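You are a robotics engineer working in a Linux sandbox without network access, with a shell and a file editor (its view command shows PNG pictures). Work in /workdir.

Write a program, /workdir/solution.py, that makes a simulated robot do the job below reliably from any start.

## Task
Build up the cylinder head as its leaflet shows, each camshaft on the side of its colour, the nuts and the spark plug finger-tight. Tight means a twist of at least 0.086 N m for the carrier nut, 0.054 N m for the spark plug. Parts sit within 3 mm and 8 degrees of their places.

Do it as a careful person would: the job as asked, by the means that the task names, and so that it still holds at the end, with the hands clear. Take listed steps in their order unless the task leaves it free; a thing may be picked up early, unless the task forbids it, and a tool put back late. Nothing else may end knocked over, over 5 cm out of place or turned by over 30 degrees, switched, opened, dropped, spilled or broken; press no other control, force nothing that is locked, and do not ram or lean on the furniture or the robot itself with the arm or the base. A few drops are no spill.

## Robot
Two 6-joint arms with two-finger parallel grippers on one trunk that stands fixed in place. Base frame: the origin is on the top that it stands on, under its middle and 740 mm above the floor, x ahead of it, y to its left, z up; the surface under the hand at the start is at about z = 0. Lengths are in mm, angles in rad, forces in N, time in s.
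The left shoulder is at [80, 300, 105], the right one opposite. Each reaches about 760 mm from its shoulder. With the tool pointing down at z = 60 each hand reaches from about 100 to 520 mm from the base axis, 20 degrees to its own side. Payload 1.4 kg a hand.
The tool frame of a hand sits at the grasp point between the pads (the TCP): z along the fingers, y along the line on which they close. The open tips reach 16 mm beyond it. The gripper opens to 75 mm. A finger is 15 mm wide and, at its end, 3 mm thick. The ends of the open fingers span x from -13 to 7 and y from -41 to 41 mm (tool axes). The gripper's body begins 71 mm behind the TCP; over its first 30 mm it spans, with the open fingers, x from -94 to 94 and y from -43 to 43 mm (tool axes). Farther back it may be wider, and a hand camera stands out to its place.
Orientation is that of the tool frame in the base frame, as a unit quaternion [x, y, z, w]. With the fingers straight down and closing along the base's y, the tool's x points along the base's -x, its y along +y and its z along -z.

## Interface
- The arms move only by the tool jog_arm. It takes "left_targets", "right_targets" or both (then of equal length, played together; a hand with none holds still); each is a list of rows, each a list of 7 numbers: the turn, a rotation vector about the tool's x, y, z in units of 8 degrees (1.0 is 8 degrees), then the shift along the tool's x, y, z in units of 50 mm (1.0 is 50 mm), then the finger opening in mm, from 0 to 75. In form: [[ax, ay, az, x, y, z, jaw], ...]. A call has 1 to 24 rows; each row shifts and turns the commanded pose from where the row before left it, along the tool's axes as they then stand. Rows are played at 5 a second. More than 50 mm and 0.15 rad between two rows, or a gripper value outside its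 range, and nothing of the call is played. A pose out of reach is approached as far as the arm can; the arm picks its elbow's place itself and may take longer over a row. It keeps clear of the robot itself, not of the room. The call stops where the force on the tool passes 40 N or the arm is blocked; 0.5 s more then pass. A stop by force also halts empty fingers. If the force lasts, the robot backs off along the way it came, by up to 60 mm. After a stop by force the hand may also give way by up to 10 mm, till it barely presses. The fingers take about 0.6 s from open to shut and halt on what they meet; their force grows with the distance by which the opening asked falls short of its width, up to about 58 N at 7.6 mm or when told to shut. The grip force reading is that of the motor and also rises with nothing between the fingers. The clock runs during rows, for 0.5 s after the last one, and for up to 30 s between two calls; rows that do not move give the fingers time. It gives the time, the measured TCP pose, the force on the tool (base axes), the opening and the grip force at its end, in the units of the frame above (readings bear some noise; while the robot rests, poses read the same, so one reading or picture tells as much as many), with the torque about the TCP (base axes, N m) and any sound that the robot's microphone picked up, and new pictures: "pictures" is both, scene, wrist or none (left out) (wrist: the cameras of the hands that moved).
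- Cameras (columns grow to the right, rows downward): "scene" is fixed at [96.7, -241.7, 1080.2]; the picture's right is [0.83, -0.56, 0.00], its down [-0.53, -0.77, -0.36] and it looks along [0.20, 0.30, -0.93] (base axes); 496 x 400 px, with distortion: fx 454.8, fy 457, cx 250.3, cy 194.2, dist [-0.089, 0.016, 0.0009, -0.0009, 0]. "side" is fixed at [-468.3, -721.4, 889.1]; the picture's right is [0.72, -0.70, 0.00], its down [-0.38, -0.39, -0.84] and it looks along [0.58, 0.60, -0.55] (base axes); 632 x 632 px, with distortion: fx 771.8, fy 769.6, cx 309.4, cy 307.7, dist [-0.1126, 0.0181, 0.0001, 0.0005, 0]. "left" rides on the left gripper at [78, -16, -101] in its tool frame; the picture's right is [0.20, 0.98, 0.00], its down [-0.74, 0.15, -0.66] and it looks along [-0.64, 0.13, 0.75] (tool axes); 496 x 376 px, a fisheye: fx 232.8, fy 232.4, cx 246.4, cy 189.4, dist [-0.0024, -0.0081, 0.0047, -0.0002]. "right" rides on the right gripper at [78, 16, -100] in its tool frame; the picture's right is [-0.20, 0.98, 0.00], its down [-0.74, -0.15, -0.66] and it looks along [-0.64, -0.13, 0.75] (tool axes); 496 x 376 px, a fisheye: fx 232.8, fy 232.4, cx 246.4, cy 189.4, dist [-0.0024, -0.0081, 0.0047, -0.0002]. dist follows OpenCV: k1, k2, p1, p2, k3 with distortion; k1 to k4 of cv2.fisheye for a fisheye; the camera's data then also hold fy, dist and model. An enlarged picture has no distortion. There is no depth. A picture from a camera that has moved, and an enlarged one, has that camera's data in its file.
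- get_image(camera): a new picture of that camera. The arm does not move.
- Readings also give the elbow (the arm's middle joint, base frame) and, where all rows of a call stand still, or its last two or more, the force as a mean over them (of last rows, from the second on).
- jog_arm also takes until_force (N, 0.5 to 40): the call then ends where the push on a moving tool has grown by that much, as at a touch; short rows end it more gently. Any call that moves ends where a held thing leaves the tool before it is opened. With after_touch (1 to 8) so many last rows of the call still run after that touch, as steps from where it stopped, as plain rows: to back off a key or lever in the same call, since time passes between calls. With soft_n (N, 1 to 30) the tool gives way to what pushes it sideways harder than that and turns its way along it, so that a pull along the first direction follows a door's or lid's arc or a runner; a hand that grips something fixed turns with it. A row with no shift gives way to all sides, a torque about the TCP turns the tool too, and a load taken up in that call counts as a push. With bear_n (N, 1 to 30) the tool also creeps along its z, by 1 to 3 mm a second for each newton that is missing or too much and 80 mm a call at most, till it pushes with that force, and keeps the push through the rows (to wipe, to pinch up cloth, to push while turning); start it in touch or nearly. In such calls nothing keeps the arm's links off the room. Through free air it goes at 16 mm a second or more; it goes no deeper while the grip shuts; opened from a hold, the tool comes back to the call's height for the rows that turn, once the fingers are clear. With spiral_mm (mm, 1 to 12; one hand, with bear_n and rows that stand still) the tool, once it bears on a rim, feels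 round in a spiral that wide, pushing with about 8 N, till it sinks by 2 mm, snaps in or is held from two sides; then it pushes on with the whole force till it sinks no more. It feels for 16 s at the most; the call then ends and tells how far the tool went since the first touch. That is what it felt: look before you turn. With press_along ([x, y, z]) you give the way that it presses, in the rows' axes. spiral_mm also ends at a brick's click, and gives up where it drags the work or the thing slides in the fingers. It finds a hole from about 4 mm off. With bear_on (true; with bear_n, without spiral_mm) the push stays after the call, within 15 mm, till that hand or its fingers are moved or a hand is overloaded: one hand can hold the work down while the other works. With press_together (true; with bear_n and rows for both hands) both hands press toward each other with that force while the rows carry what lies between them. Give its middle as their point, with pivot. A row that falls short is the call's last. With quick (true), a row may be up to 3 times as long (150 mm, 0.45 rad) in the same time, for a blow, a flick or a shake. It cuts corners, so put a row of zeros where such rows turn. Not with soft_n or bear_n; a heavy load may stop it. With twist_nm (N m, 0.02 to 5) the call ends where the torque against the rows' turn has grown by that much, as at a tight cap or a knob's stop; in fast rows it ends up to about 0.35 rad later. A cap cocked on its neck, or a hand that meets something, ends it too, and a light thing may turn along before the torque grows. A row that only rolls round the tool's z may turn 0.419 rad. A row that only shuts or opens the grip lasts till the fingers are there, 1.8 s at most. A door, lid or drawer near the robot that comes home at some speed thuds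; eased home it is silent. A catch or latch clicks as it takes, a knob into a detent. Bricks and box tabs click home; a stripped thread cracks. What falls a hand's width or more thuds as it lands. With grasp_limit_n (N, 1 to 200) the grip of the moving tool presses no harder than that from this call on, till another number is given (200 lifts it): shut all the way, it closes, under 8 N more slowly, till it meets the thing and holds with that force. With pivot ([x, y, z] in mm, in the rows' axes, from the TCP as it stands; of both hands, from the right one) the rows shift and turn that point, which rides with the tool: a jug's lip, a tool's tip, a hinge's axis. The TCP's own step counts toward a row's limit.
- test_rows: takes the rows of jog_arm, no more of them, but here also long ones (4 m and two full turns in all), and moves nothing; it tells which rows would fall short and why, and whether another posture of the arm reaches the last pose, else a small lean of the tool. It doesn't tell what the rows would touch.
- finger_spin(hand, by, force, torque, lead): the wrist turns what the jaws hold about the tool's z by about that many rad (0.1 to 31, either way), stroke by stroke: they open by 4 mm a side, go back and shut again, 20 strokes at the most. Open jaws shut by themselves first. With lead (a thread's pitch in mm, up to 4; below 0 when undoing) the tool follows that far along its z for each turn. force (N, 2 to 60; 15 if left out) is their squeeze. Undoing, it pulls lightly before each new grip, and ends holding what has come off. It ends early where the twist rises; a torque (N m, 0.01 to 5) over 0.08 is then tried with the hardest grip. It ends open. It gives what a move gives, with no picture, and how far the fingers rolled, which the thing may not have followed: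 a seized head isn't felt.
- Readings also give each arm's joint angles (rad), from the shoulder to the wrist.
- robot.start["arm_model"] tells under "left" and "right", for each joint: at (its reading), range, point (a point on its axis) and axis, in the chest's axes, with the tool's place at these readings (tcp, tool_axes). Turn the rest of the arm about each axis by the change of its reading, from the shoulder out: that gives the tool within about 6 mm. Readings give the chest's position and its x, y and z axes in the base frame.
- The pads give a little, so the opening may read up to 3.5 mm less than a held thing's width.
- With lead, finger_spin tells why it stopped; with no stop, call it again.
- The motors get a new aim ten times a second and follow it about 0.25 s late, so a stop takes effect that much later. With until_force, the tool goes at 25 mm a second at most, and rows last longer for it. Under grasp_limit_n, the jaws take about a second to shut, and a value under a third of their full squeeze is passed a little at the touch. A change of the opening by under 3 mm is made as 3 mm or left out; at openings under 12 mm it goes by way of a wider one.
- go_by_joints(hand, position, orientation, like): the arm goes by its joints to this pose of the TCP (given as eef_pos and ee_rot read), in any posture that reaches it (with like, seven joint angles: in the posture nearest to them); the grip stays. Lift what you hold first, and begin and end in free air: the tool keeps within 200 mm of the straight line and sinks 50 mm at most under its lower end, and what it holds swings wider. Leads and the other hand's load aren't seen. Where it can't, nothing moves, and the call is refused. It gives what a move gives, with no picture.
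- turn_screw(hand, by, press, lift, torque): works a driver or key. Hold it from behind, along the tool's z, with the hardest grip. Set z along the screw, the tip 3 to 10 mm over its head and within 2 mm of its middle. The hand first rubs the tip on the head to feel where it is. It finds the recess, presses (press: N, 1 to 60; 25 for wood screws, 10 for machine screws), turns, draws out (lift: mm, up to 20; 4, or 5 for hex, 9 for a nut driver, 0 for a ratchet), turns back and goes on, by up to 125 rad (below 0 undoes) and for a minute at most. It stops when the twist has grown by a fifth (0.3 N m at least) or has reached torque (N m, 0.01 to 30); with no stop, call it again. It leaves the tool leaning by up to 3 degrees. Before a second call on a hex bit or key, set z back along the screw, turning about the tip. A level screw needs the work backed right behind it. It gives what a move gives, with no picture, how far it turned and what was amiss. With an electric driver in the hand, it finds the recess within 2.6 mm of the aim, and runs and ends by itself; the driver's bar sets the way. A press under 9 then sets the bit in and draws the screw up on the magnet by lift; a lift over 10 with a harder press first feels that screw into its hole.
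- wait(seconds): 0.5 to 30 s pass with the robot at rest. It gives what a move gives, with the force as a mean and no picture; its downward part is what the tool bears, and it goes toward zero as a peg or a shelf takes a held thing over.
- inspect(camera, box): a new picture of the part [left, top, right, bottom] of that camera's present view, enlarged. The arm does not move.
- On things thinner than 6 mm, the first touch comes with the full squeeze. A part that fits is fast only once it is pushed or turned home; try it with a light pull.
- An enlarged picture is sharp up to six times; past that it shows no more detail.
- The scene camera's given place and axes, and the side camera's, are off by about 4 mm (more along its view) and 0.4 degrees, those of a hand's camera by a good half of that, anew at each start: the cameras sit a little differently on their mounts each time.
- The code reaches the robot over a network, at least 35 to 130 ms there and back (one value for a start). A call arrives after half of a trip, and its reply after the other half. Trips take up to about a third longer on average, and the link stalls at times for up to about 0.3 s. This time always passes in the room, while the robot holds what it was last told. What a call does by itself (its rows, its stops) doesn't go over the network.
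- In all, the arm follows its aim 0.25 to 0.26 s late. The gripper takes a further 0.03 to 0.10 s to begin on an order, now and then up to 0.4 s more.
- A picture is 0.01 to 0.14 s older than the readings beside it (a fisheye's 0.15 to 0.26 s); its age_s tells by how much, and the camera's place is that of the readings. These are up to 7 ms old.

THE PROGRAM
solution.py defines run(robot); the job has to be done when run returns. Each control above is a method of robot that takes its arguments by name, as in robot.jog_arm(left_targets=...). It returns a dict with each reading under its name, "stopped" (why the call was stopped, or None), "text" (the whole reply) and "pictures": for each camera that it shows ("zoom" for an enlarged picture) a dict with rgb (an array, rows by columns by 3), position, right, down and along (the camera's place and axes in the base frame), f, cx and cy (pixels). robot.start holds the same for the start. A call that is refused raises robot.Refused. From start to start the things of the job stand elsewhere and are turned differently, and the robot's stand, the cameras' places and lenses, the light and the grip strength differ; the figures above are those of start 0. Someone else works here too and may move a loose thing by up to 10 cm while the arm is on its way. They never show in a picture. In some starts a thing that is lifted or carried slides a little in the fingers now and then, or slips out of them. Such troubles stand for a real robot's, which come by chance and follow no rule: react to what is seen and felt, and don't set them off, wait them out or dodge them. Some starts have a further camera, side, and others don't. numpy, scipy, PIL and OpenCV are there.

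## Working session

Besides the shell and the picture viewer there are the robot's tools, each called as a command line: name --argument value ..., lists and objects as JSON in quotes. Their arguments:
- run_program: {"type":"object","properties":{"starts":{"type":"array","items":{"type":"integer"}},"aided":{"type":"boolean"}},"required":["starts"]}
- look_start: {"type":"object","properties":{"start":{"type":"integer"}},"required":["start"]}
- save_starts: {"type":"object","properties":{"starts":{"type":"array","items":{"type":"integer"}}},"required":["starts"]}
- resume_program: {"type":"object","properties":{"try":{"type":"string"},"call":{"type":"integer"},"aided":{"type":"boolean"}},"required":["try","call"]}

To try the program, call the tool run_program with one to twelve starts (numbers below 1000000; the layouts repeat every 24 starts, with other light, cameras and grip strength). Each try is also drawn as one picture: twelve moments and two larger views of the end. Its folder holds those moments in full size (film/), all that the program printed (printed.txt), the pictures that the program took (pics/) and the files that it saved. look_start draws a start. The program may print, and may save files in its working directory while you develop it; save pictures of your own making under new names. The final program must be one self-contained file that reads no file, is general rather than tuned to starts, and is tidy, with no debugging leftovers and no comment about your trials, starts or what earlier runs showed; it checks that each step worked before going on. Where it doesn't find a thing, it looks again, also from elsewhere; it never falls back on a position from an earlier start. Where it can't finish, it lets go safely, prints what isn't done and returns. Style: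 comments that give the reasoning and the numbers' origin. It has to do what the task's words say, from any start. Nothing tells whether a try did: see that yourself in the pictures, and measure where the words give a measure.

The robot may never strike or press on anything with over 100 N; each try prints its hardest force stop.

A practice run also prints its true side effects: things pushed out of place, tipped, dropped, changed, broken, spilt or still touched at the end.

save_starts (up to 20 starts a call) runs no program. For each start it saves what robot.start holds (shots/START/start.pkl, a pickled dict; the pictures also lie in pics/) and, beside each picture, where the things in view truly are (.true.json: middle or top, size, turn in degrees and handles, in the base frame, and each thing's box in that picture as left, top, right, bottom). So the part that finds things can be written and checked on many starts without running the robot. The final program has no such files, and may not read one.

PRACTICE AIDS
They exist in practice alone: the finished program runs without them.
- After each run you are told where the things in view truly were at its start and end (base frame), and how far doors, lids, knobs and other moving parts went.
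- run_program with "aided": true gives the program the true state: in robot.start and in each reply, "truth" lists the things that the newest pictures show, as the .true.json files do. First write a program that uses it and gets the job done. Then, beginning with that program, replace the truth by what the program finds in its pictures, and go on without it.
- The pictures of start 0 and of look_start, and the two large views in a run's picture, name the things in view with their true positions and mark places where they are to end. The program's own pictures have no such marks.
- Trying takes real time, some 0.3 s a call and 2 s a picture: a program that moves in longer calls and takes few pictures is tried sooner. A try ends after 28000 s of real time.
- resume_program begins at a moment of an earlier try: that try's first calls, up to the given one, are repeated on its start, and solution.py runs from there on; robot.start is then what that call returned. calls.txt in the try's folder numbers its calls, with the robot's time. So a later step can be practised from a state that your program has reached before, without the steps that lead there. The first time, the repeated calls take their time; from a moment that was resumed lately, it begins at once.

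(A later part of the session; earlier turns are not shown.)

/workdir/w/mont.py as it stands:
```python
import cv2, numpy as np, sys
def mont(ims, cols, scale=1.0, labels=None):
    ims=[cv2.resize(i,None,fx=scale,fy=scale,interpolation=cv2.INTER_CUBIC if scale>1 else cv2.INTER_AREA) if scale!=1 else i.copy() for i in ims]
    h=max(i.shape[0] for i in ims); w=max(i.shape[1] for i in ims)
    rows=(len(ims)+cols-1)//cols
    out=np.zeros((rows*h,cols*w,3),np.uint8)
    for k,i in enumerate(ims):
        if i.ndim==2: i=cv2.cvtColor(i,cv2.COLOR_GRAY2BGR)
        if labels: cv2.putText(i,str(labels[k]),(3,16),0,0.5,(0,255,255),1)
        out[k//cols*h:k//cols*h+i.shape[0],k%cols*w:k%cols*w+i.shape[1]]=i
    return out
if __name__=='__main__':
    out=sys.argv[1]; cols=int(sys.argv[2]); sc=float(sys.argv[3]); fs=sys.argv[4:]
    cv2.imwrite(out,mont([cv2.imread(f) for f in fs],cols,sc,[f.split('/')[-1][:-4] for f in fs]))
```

View /workdir/w/scenes0.png

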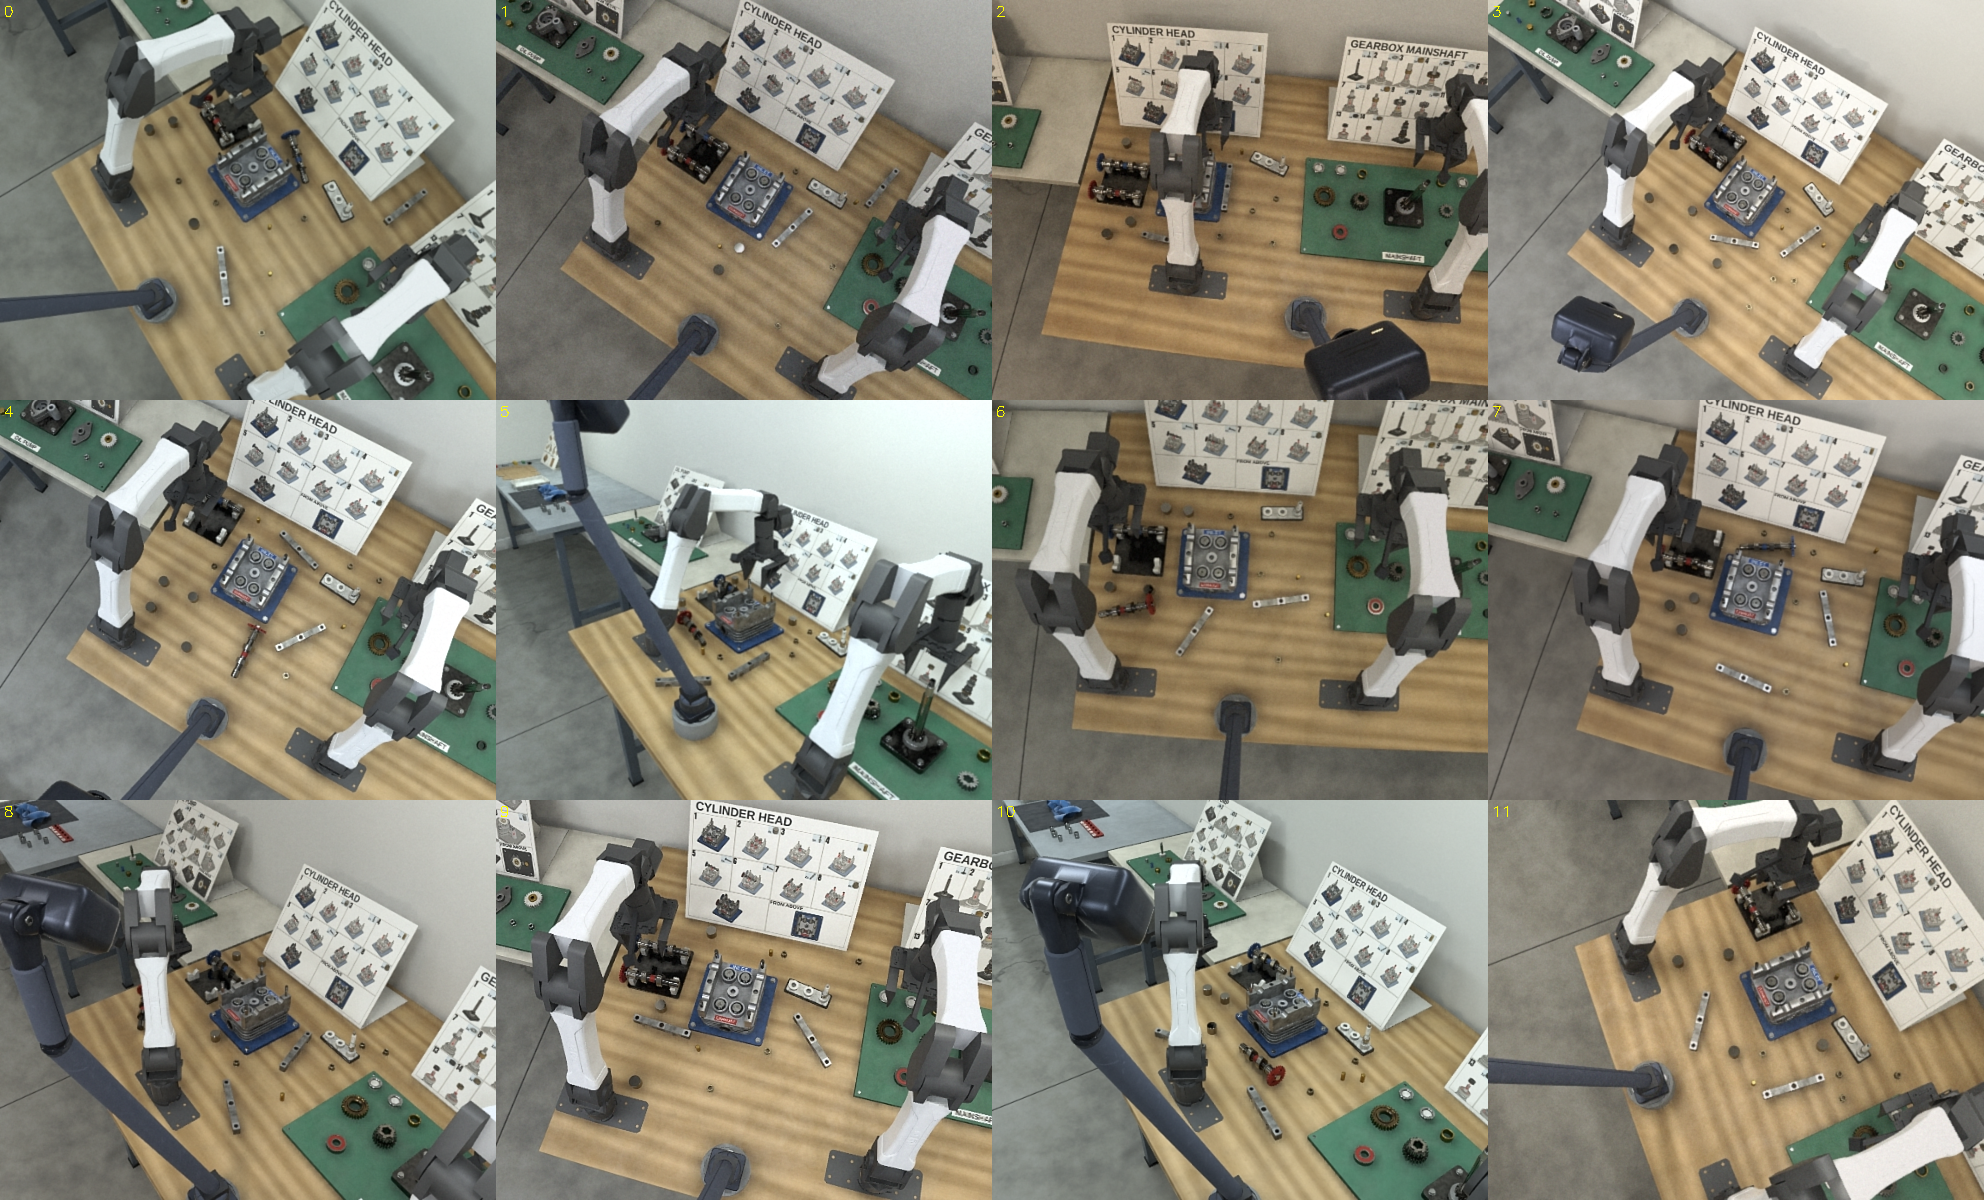

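View /workdir/w/scenes12.png

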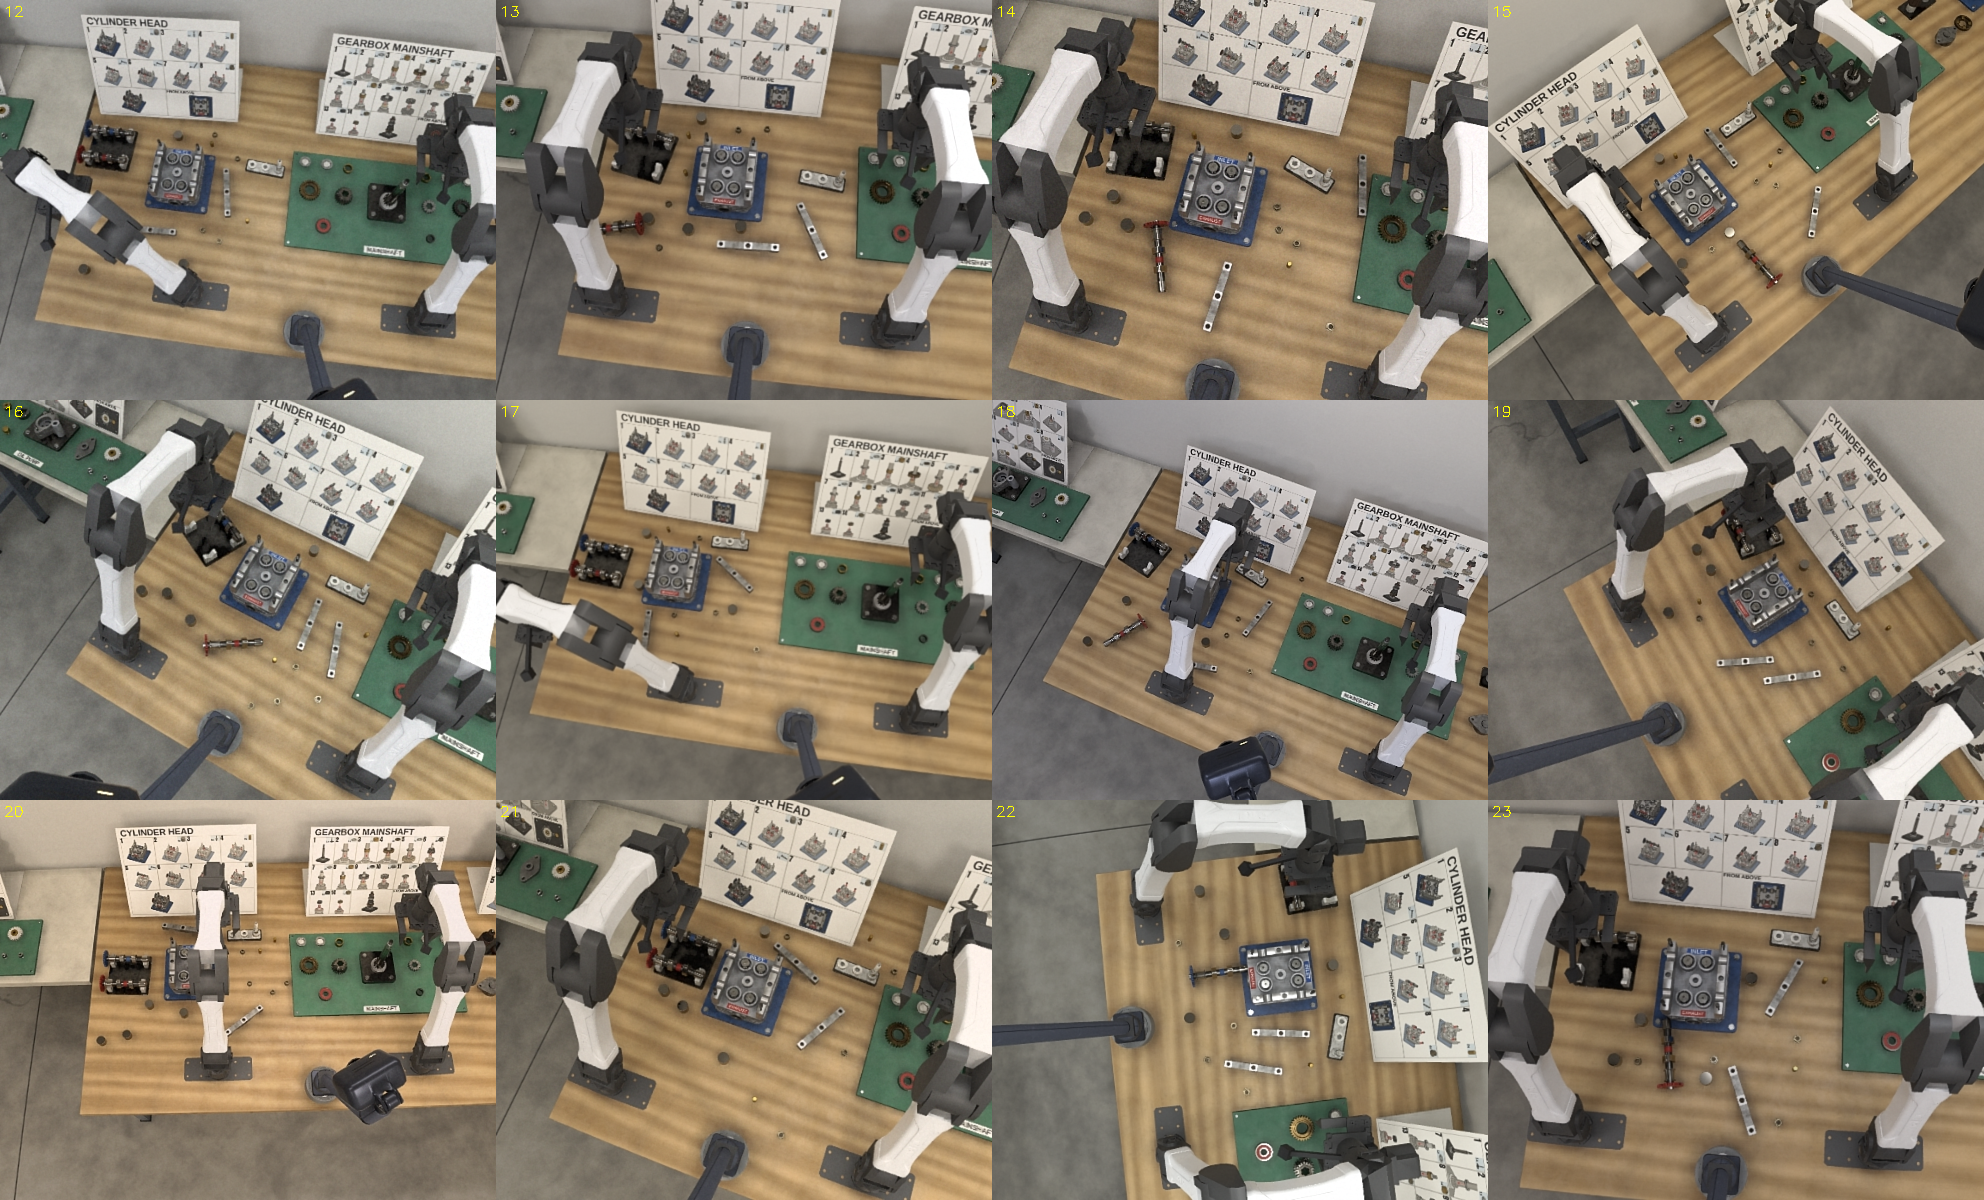

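```bash
cd /workdir; python3 - <<'E'
import json,glob
ab={'blue inlet camshaft':'B','red exhaust camshaft':'R','bucket tappet':'T','cam carrier':'C','carrier nut':'N','dowel pin':'D','spark plug':'S'}
for s in range(24):
    th={}
    for f in glob.glob(f'/workdir/shots/{s}/pics/*.true.json'):
        for t in json.load(open(f))['things']:
            th[(t['name'],tuple(t['centre']))]=t
    out=[]
    for k in sorted(th): 
        t=th[k]
        if t['name'] in ab:
            a=ab[t['name']]
            c=[int(v) for v in t['centre']]
            out.append(f"{a}({c[0]},{c[1]},{c[2]}"+(f" y{int(t['yaw'])}" if a in 'BRCS' else '')+(f" t{t['tilt']}" if t['tilt'] else '')+")")
    print(s,' '.join(out))
E
cat > solution.py <<'E'
import numpy as np
def run(robot):
    r=robot.inspect(camera='scene', box=[150,0,330,145])
    print(r['text']); print({k:v for k,v in r['pictures']['zoom'].items() if k!='rgb'}, r['pictures']['zoom']['rgb'].shape)
    for b in ([190,0,280,72],[270,0,360,72],[190,50,280,122],[270,50,360,122],[215,85,305,157],[280,90,370,162],[190,150,290,250],[110,130,200,202],[280,165,350,221],[200,160,283,227]):
        robot.inspect(camera='scene', box=b)
    print(robot.start.get('truth'))
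    print([m for m in dir(robot) if not m.startswith('_')])
E
```

```text
0 B(490,107,18 y-109 t7) T(173,110,11) T(214,401,11) T(278,384,11) T(577,384,11) C(162,-38,9 y-27) C(637,-156,9 y-88) N(162,-196,6) N(202,233,6) N(248,128,6) N(407,-32,6) D(255,-98,12) D(321,-3,12) R(371,313,34 y-95) S(498,-82,48 y-101)
1 B(439,273,34 y-92) T(158,44,11) T(232,30,11) T(388,384,11) T(511,327,11) C(352,-60,9 y-104) C(578,-214,9 y-100) N(120,-155,6) N(175,250,6) N(321,-202,6) N(494,11,6) D(209,75,12) D(503,-171,12) R(355,276,34 y-92) S(484,-130,48 y-91)
2 B(353,529,34 y-92) T(158,535,11) T(199,478,11) T(435,543,11) T(446,319,11) C(161,372,9 y173) C(328,233,9 y-90) N(184,95,6) N(189,236,6) N(269,156,6) N(311,95,6) D(333,407,22) D(442,205,12) R(269,532,34 y-92) S(402,88,48 y-111)
3 B(503,256,34 y-93) T(124,155,11) T(163,31,11) T(203,308,11) T(245,180,11) C(241,29,9 y25) C(352,-124,9 y72) N(117,-109,6) N(218,-120,6) N(248,-170,6) N(409,-41,6) D(354,-58,12) D(379,-183,12) R(420,260,34 y-93) S(477,-133,48 y-110)
4 B(510,280,34 y-90) T(122,140,11) T(162,277,11) T(239,286,11) T(241,195,11) C(291,-101,9 y-125) C(500,18,9 y-18) N(188,-115,6) N(345,194,6) N(532,-126,6) N(537,-213,6) D(372,-184,12) D(520,157,12) R(189,2,18 y-176 t126) S(459,-168,48 y-94)
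5 B(400,419,34 y-91) T(213,415,11) T(242,472,11) T(453,163,11) T(476,492,11) C(46,130,9 y55) C(215,77,9 y-85) N(178,159,6) N(340,47,6) N(394,87,6) N(458,94,6) D(151,203,12) D(470,318,12) R(180,300,18 y-97 t7) S(459,-29,48 y-97)
6 B(433,279,34 y-91) T(287,237,11) T(289,336,11) T(499,155,11) T(502,213,11) C(192,114,9 y-121) C(279,-94,9 y11) N(136,-95,6) N(347,-41,6) N(453,-64,6) N(495,45,6) D(252,-210,12) D(342,-134,12) R(235,288,18 y104 t126) S(513,-126,48 y-87)
7 B(493,71,18 y104 t7) T(231,222,11) T(251,356,11) T(282,268,11) T(315,214,11) C(158,45,9 y-8) C(353,-119,9 y-67) N(154,-62,6) N(374,-33,6) N(515,-48,6) N(533,89,6) D(253,-185,12) D(560,-204,12) R(398,259,34 y-89) S(473,-172,48 y-83)
8 B(408,583,34 y-91) T(129,415,11) T(248,385,11) T(486,642,11) T(532,572,11) C(161,182,9 y156) C(384,229,9 y112) N(243,283,6) N(423,139,6) N(536,148,6) N(568,97,6) D(267,134,12) D(414,477,12) R(142,580,18 y-123 t7) S(487,142,48 y-90)
9 B(452,285,34 y-90) T(128,242,11) T(313,243,11) T(515,336,11) T(536,183,11) C(267,226,9 y176) C(318,-116,9 y133) N(157,78,6) N(269,-24,6) N(522,-8,6) N(547,-192,6) D(236,129,12) D(515,24,12) R(368,285,34 y-90) S(426,-123,48 y-101)
10 B(466,593,34 y-83) T(201,451,11) T(218,656,11) T(264,592,11) T(287,535,11) C(114,456,9 y34) C(172,169,9 y-7) N(294,163,6) N(442,180,6) N(488,459,6) N(514,382,6) D(381,155,12) D(416,127,12) R(238,290,18 y94 t7) S(490,202,48 y-91)
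11 B(457,310,34 y-88) T(157,254,11) T(195,0,11) T(275,223,11) T(384,-64,11) C(152,98,9 y145) C(285,-121,9 y-96) N(253,-28,6) N(375,-188,6) N(391,-137,6) N(511,-193,6) D(207,-81,12) D(489,71,12) R(373,307,34 y-88) S(458,-114,48 y-82)
12 B(483,610,34 y-91) T(83,592,11) T(125,532,11) T(132,329,11) T(502,411,11) C(211,435,9 y-178) C(345,244,9 y-80) N(206,245,6) N(230,295,6) N(453,229,6) N(521,306,6) D(270,177,12) D(486,308,12) R(399,611,34 y-91) S(429,108,48 y-95)
13 B(464,295,34 y-101) T(240,157,11) T(254,253,11) T(258,38,11) T(528,168,11) C(215,17,9 y2) C(267,-124,9 y118) N(192,219,6) N(297,215,6) N(510,73,6) N(520,1,6) D(377,185,12) D(478,193,12) R(223,330,18 y102 t126) S(391,-181,48 y-97)
14 B(479,290,34 y-85) T(257,341,11) T(262,251,11) T(316,299,11) T(524,80,11) C(165,33,9 y86) C(462,-210,9 y98) N(158,-195,6) N(306,-98,6) N(327,-57,6) N(375,-43,6) D(258,-92,12) D(494,169,12) R(215,167,18 y-160 t7) S(450,-131,48 y-110)
15 B(447,353,34 y-87) T(235,109,11) T(248,253,11) T(518,131,11) T(524,374,11) C(138,-101,9 y-140) C(440,-22,9 y88) N(232,171,6) N(260,-71,6) N(301,-37,6) N(330,-145,6) D(313,-96,12) D(498,91,12) R(131,102,18 y2 t7) S(469,-147,48 y-92)
16 B(470,258,34 y-118) T(195,198,11) T(202,349,11) T(227,288,11) T(516,12,11) C(299,-147,9 y-75) C(328,-65,9 y95) N(87,-31,6) N(124,-80,6) N(174,-162,6) N(217,-82,6) D(206,-30,12) D(369,-201,12) R(192,76,18 y-56 t7) S(462,-149,48 y-89)
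17 B(424,604,34 y-93) T(123,559,11) T(292,208,11) T(327,483,11) T(493,499,11) C(188,432,9 y95) C(399,218,9 y-38) N(191,127,6) N(257,368,6) N(280,253,6) N(503,340,6) D(201,347,12) R(340,609,34 y-93) S(499,208,48 y-88)
18 B(482,602,34 y-102) T(95,626,11) T(228,287,11) T(261,576,11) T(502,453,11) C(150,291,9 y-169) C(361,169,9 y75) N(196,130,6) N(275,238,6) N(339,225,6) N(543,86,6) D(235,358,12) D(476,335,12) R(163,531,18 y144 t126) S(487,206,48 y-103)
19 B(501,315,34 y-100) T(143,234,11) T(296,349,11) T(297,277,11) T(514,155,11) C(241,23,9 y61) C(316,-72,9 y-115) N(202,182,6) N(410,-26,6) N(438,-122,6) N(485,80,6) D(226,218,12) D(596,-104,12) R(418,329,34 y-100) S(511,-59,48 y-90)
20 B(408,588,34 y-93) T(149,650,11) T(166,573,11) T(231,404,11) T(262,511,11) C(204,222,9 y37) C(524,415,9 y-10) N(296,131,6) N(326,86,6) N(327,203,6) N(438,222,6) D(435,166,12) D(474,118,12) R(324,591,34 y-93) S(498,178,48 y-90)
21 B(442,257,34 y-91) T(193,77,11) T(275,210,11) T(298,269,11) T(528,92,11) C(335,-112,9 y60) C(473,-8,9 y-25) N(79,-99,6) N(299,-181,6) N(536,-243,6) N(538,36,6) D(130,-20,12) D(602,-164,12) R(358,259,34 y-91) S(502,-192,48 y-93)
22 B(222,107,23 y2 t2) T(139,7,11) T(197,317,11) T(246,201,11) T(503,94,11) C(279,-129,9 y75) C(354,-56,9 y-99) N(130,194,6) N(168,-99,6) N(243,-25,6) N(256,-187,6) D(417,-140,12) D(515,15,12) R(428,309,34 y-86) S(483,-118,48 y-107)
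23 B(462,292,34 y-92) T(178,46,11) T(201,237,11) T(289,192,11) T(394,-32,11) C(140,-29,9 y112) C(381,-103,9 y63) N(102,-105,6) N(203,191,6) N(219,34,6) N(274,-136,6) D(210,-133,12) D(402,-189,12) R(221,126,23 y10 t2) S(490,-161,48 y-94)
```

run_program --starts '[9]' --aided true

```text
start 9: the program ran to its end; ended at 1 s after 11 calls; force stops 0; side effects: none; picture: runs/003_start9/film.png
truly, at the start (base frame, mm): blue inlet camshaft middle [452.0, 285.0, 34.0], turned -90.0 degrees; red exhaust camshaft middle [368.0, 285.0, 34.0], turned -90.0 degrees; bucket tappet middle [313.0, 243.0, 11.0], turned -104.0 degrees; bucket tappet middle [536.0, 183.0, 11.0], turned 98.0 degrees; bucket tappet middle [128.0, 242.0, 11.0], turned 97.0 degrees; bucket tappet middle [515.0, 336.0, 11.0], turned 86.0 degrees; dowel pin middle [236.0, 129.0, 12.0], turned -93.0 degrees; cam carrier middle [318.0, -116.0, 9.0], turned 133.0 degrees; dowel pin middle [515.0, 24.0, 12.0], turned 154.0 degrees; cam carrier middle [267.0, 226.0, 9.0], turned 176.0 degrees; carrier nut middle [269.0, -24.0, 6.0], turned 0.0 degrees; carrier nut middle [522.0, -8.0, 6.0], turned 1.0 degrees; carrier nut middle [157.0, 78.0, 6.0], turned 109.0 degrees; carrier nut middle [547.0, -192.0, 6.0], turned 139.0 degrees; spark plug middle [426.0, -123.0, 48.0], turned -101.0 degrees; large golden gear middle [377.0, -285.0, 19.0], turned -90.0 degrees
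truly, at the end (base frame, mm): blue inlet camshaft middle [452.0, 285.0, 34.0], turned -90.0 degrees; red exhaust camshaft middle [368.0, 285.0, 34.0], turned -90.0 degrees; bucket tappet middle [313.0, 243.0, 11.0], turned -104.0 degrees; bucket tappet middle [536.0, 183.0, 11.0], turned 98.0 degrees; bucket tappet middle [128.0, 242.0, 11.0], turned 97.0 degrees; bucket tappet middle [515.0, 336.0, 11.0], turned 86.0 degrees; dowel pin middle [236.0, 129.0, 12.0], turned -93.0 degrees; cam carrier middle [318.0, -116.0, 9.0], turned 133.0 degrees; dowel pin middle [515.0, 24.0, 12.0], turned 154.0 degrees; cam carrier middle [267.0, 226.0, 9.0], turned 176.0 degrees; carrier nut middle [269.0, -24.0, 6.0], turned 0.0 degrees; carrier nut middle [522.0, -8.0, 6.0], turned 1.0 degrees; carrier nut middle [157.0, 78.0, 6.0], turned 109.0 degrees; carrier nut middle [547.0, -192.0, 6.0], turned 139.0 degrees; spark plug middle [426.0, -123.0, 48.0], turned -101.0 degrees; large golden gear middle [377.0, -285.0, 19.0], turned -90.0 degrees
 cy of its own
{'position': array([ -53.1,  -58.7, 1023.1]), 'right': array([ 0.2429, -0.9701,  0.    ]), 'down': array([-0.8887, -0.2225, -0.4009]), 'along': array([ 0.3889,  0.0974, -0.9161]), 'f': 1241.5, 'cx': 275.7, 'cy': 524.6, 'age_s': 0.078} (394, 496, 3)
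[{'name': 'blue inlet camshaft', 'centre': [452.0, 285.0, 34.0], 'size': [144.0, 51.0, 51.0], 'yaw': -90.0, 'tilt': 0, 'foot_top_z': [9.0, 60.0]}, {'name': 'red exhaust camshaft', 'centre': [368.0, 285.0, 34.0], 'size': [144.0, 51.0, 51.0], 'yaw': -90.0, 'tilt': 0, 'foot_top_z': [9.0, 60.0]}, {'name': 'bucket tappet', 'centre': [313.0, 243.0, 11.0], 'size': [26.0, 26.0, 22.0], 'yaw': -104.0, 'tilt': 0, 'foot_top_z': [0.0, 22.0]}, {'name': 'bucket tappet', 'centre': [536.0, 183.0, 11.0], 'size': [26.0, 26.0, 22.0], 'yaw': 98.0, 'tilt': 0, 'foot_top_z': [0.0, 22.0]}, {'name': 'bucket tappet', 'centre': [128.0, 242.0, 11.0], 'size': [26.0, 26.0, 22.0], 'yaw': 97.0, 'tilt': 0, 'foot_top_z': [0.0, 22.0]}, {'name': 'bucket tappet', 'centre': [515.0, 336.0, 11.0], 'size': [26.0, 26.0, 22.0], 'yaw': 86.0, 'tilt': 0, 'foot_top_z': [0.0, 22.0]}, {'name': 'dowel pin', 'centre': [236.0, 129.0, 12.0], 'size': [10.0, 10.0, 24.0], 'yaw': -93.0, 'tilt': 0, 'foot_top_z': [0.0, 24.0]}, {'name': 'cam carrier', 'centre': [318.0, -116.0, 9.0], 'size': [18.0, 139.0, 18.0], 'yaw': 133.0, 'tilt': 0, 'foot_top_z': [0.0, 18.0]}, {'name': 'dowel pin', 'centre': [515.0, 24.0, 12.0], 'size': [10.0, 10.0, 24.0], 'yaw': 154.0, 'tilt': 0, 'foot_top_z': [0.0, 24.0]}, {'name': 'cam carrier', 'centre': [267.0, 226.0, 9.0], 'size': [18.0, 139.0, 18.0], 'yaw': 176.0, 'tilt': 0, 'foot_top_z': [0.0, 18.0]}, {'name': 'carrier nut', 'centre': [269.0, -24.0, 6.0], 'size': [16.0, 16.0, 11.0], 'yaw': 0.0, 'tilt': 0, 'foot_top_z': [0.0, 11.0]}, {'name': 'carrier nut', 'centre': [522.0, -8.0, 6.0], 'size': [16.0, 16.0, 11.0], 'yaw': 1.0, 'tilt': 0, 'foot_top_z': [0.0, 11.0]}, {'name': 'carrier nut', 'centre': [157.0, 78.0, 6.0], 'size': [16.0, 16.0, 11.0], 'yaw': 109.0, 'tilt': 0, 'foot_top_z': [0.0, 11.0]}, {'name':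 'carrier nut', 'centre': [547.0, -192.0, 6.0], 'size': [16.0, 16.0, 11.0], 'yaw': 139.0, 'tilt': 0, 'foot_top_z': [0.0, 11.0]}, {'name': 'spark plug', 'centre': [426.0, -123.0, 48.0], 'size': [18.0, 16.0, 73.0], 'yaw': -101.0, 'tilt': 0, 'foot_top_z': [11.0, 84.0]}, {'name': 'large golden gear', 'centre': [377.0, -285.0, 19.0], 'size': [59.0, 57.0, 14.0], 'yaw': -90.0, 'tilt': 0, 'foot_top_z': [12.0, 26.0]}]
['Refused', 'start']
```

```bash
cd /workdir; ls runs/003_start9 runs/003_start9/pics; cat runs/003_start9/calls.txt; head -c 1500 runs/003_start9/printed.txt; python3 w/mont.py w/m.png 3 1.3 runs/003_start9/pics/00[2-7]_zoom.png;  python3 w/mont.py w/m2.png 2 1.6 runs/003_start9/pics/00[8-9]_zoom.png runs/003_start9/pics/01*_zoom.png
```

```text
runs/003_start9:
calls.txt
film
film.png
pics
printed.txt
solution.py

runs/003_start9/pics:
000_left.json
000_left.png
000_right.json
000_right.png
000_scene.json
000_scene.png
000_side.json
000_side.png
001_zoom.json
001_zoom.png
002_zoom.json
002_zoom.png
003_zoom.json
003_zoom.png
004_zoom.json
004_zoom.png
005_zoom.json
005_zoom.png
006_zoom.json
006_zoom.png
007_zoom.json
007_zoom.png
008_zoom.json
008_zoom.png
009_zoom.json
009_zoom.png
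010_zoom.json
010_zoom.png
011_zoom.json
011_zoom.png
1 0.1 s inspect
2 0.2 s inspect
3 0.2 s inspect
4 0.3 s inspect
5 0.4 s inspect
6 0.5 s inspect
7 0.5 s inspect
8 0.6 s inspect
9 0.7 s inspect
10 0.8 s inspect
11 0.8 s inspect
2.66 times; it has an f, cx and cy of its own
{'position': array([ -53.1,  -58.7, 1023.1]), 'right': array([ 0.2429, -0.9701,  0.    ]), 'down': array([-0.8887, -0.2225, -0.4009]), 'along': array([ 0.3889,  0.0974, -0.9161]), 'f': 1241.5, 'cx': 275.7, 'cy': 524.6, 'age_s': 0.078} (394, 496, 3)
[{'name': 'blue inlet camshaft', 'centre': [452.0, 285.0, 34.0], 'size': [144.0, 51.0, 51.0], 'yaw': -90.0, 'tilt': 0, 'foot_top_z': [9.0, 60.0]}, {'name': 'red exhaust camshaft', 'centre': [368.0, 285.0, 34.0], 'size': [144.0, 51.0, 51.0], 'yaw': -90.0, 'tilt': 0, 'foot_top_z': [9.0, 60.0]}, {'name': 'bucket tappet', 'centre': [313.0, 243.0, 11.0], 'size': [26.0, 26.0, 22.0], 'yaw': -104.0, 'tilt': 0, 'foot_top_z': [0.0, 22.0]}, {'name': 'bucket tappet', 'centre': [536.0, 183.0, 11.0], 'size': [26.0, 26.0, 22.0], 'yaw': 98.0, 'tilt': 0, 'foot_top_z': [0.0, 22.0]}, {'name': 'bucket tappet', 'centre': [128.0, 242.0, 11.0], 'size': [26.0, 26.0, 22.0], 'yaw': 97.0, 'tilt': 0, 'foot_top_z': [0.0, 22.0]}, {'name': 'bucket tappet', 'centre': [515.0, 336.0, 11.0], 'size': [26.0, 26.0, 22.0], 'yaw': 86.0, 'tilt': 0, 'foot_top_z': [0.0, 22.0]}, {'name': 'dowel pin', 'centre': [236.0, 129.0, 12.0], 'size': [10.0, 10.0, 24.0], 'yaw': -93.0, 'tilt': 0, 'foot_top_z': [0.0, 24.0]}, {'name': 'cam carrier', 'centre': [318.0, -116.0, 9.0], 'size': [18.0, 139.0, 18.0], 'yaw': 133.0, 'tilt': 0, 'foot_top_z': [0.0, 18.0]}, {'name': 'dowel pin', 'centre': [515.0, 24.0, 12.0], 'size': [10.0, 10.0, 24.0], 'ya
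```

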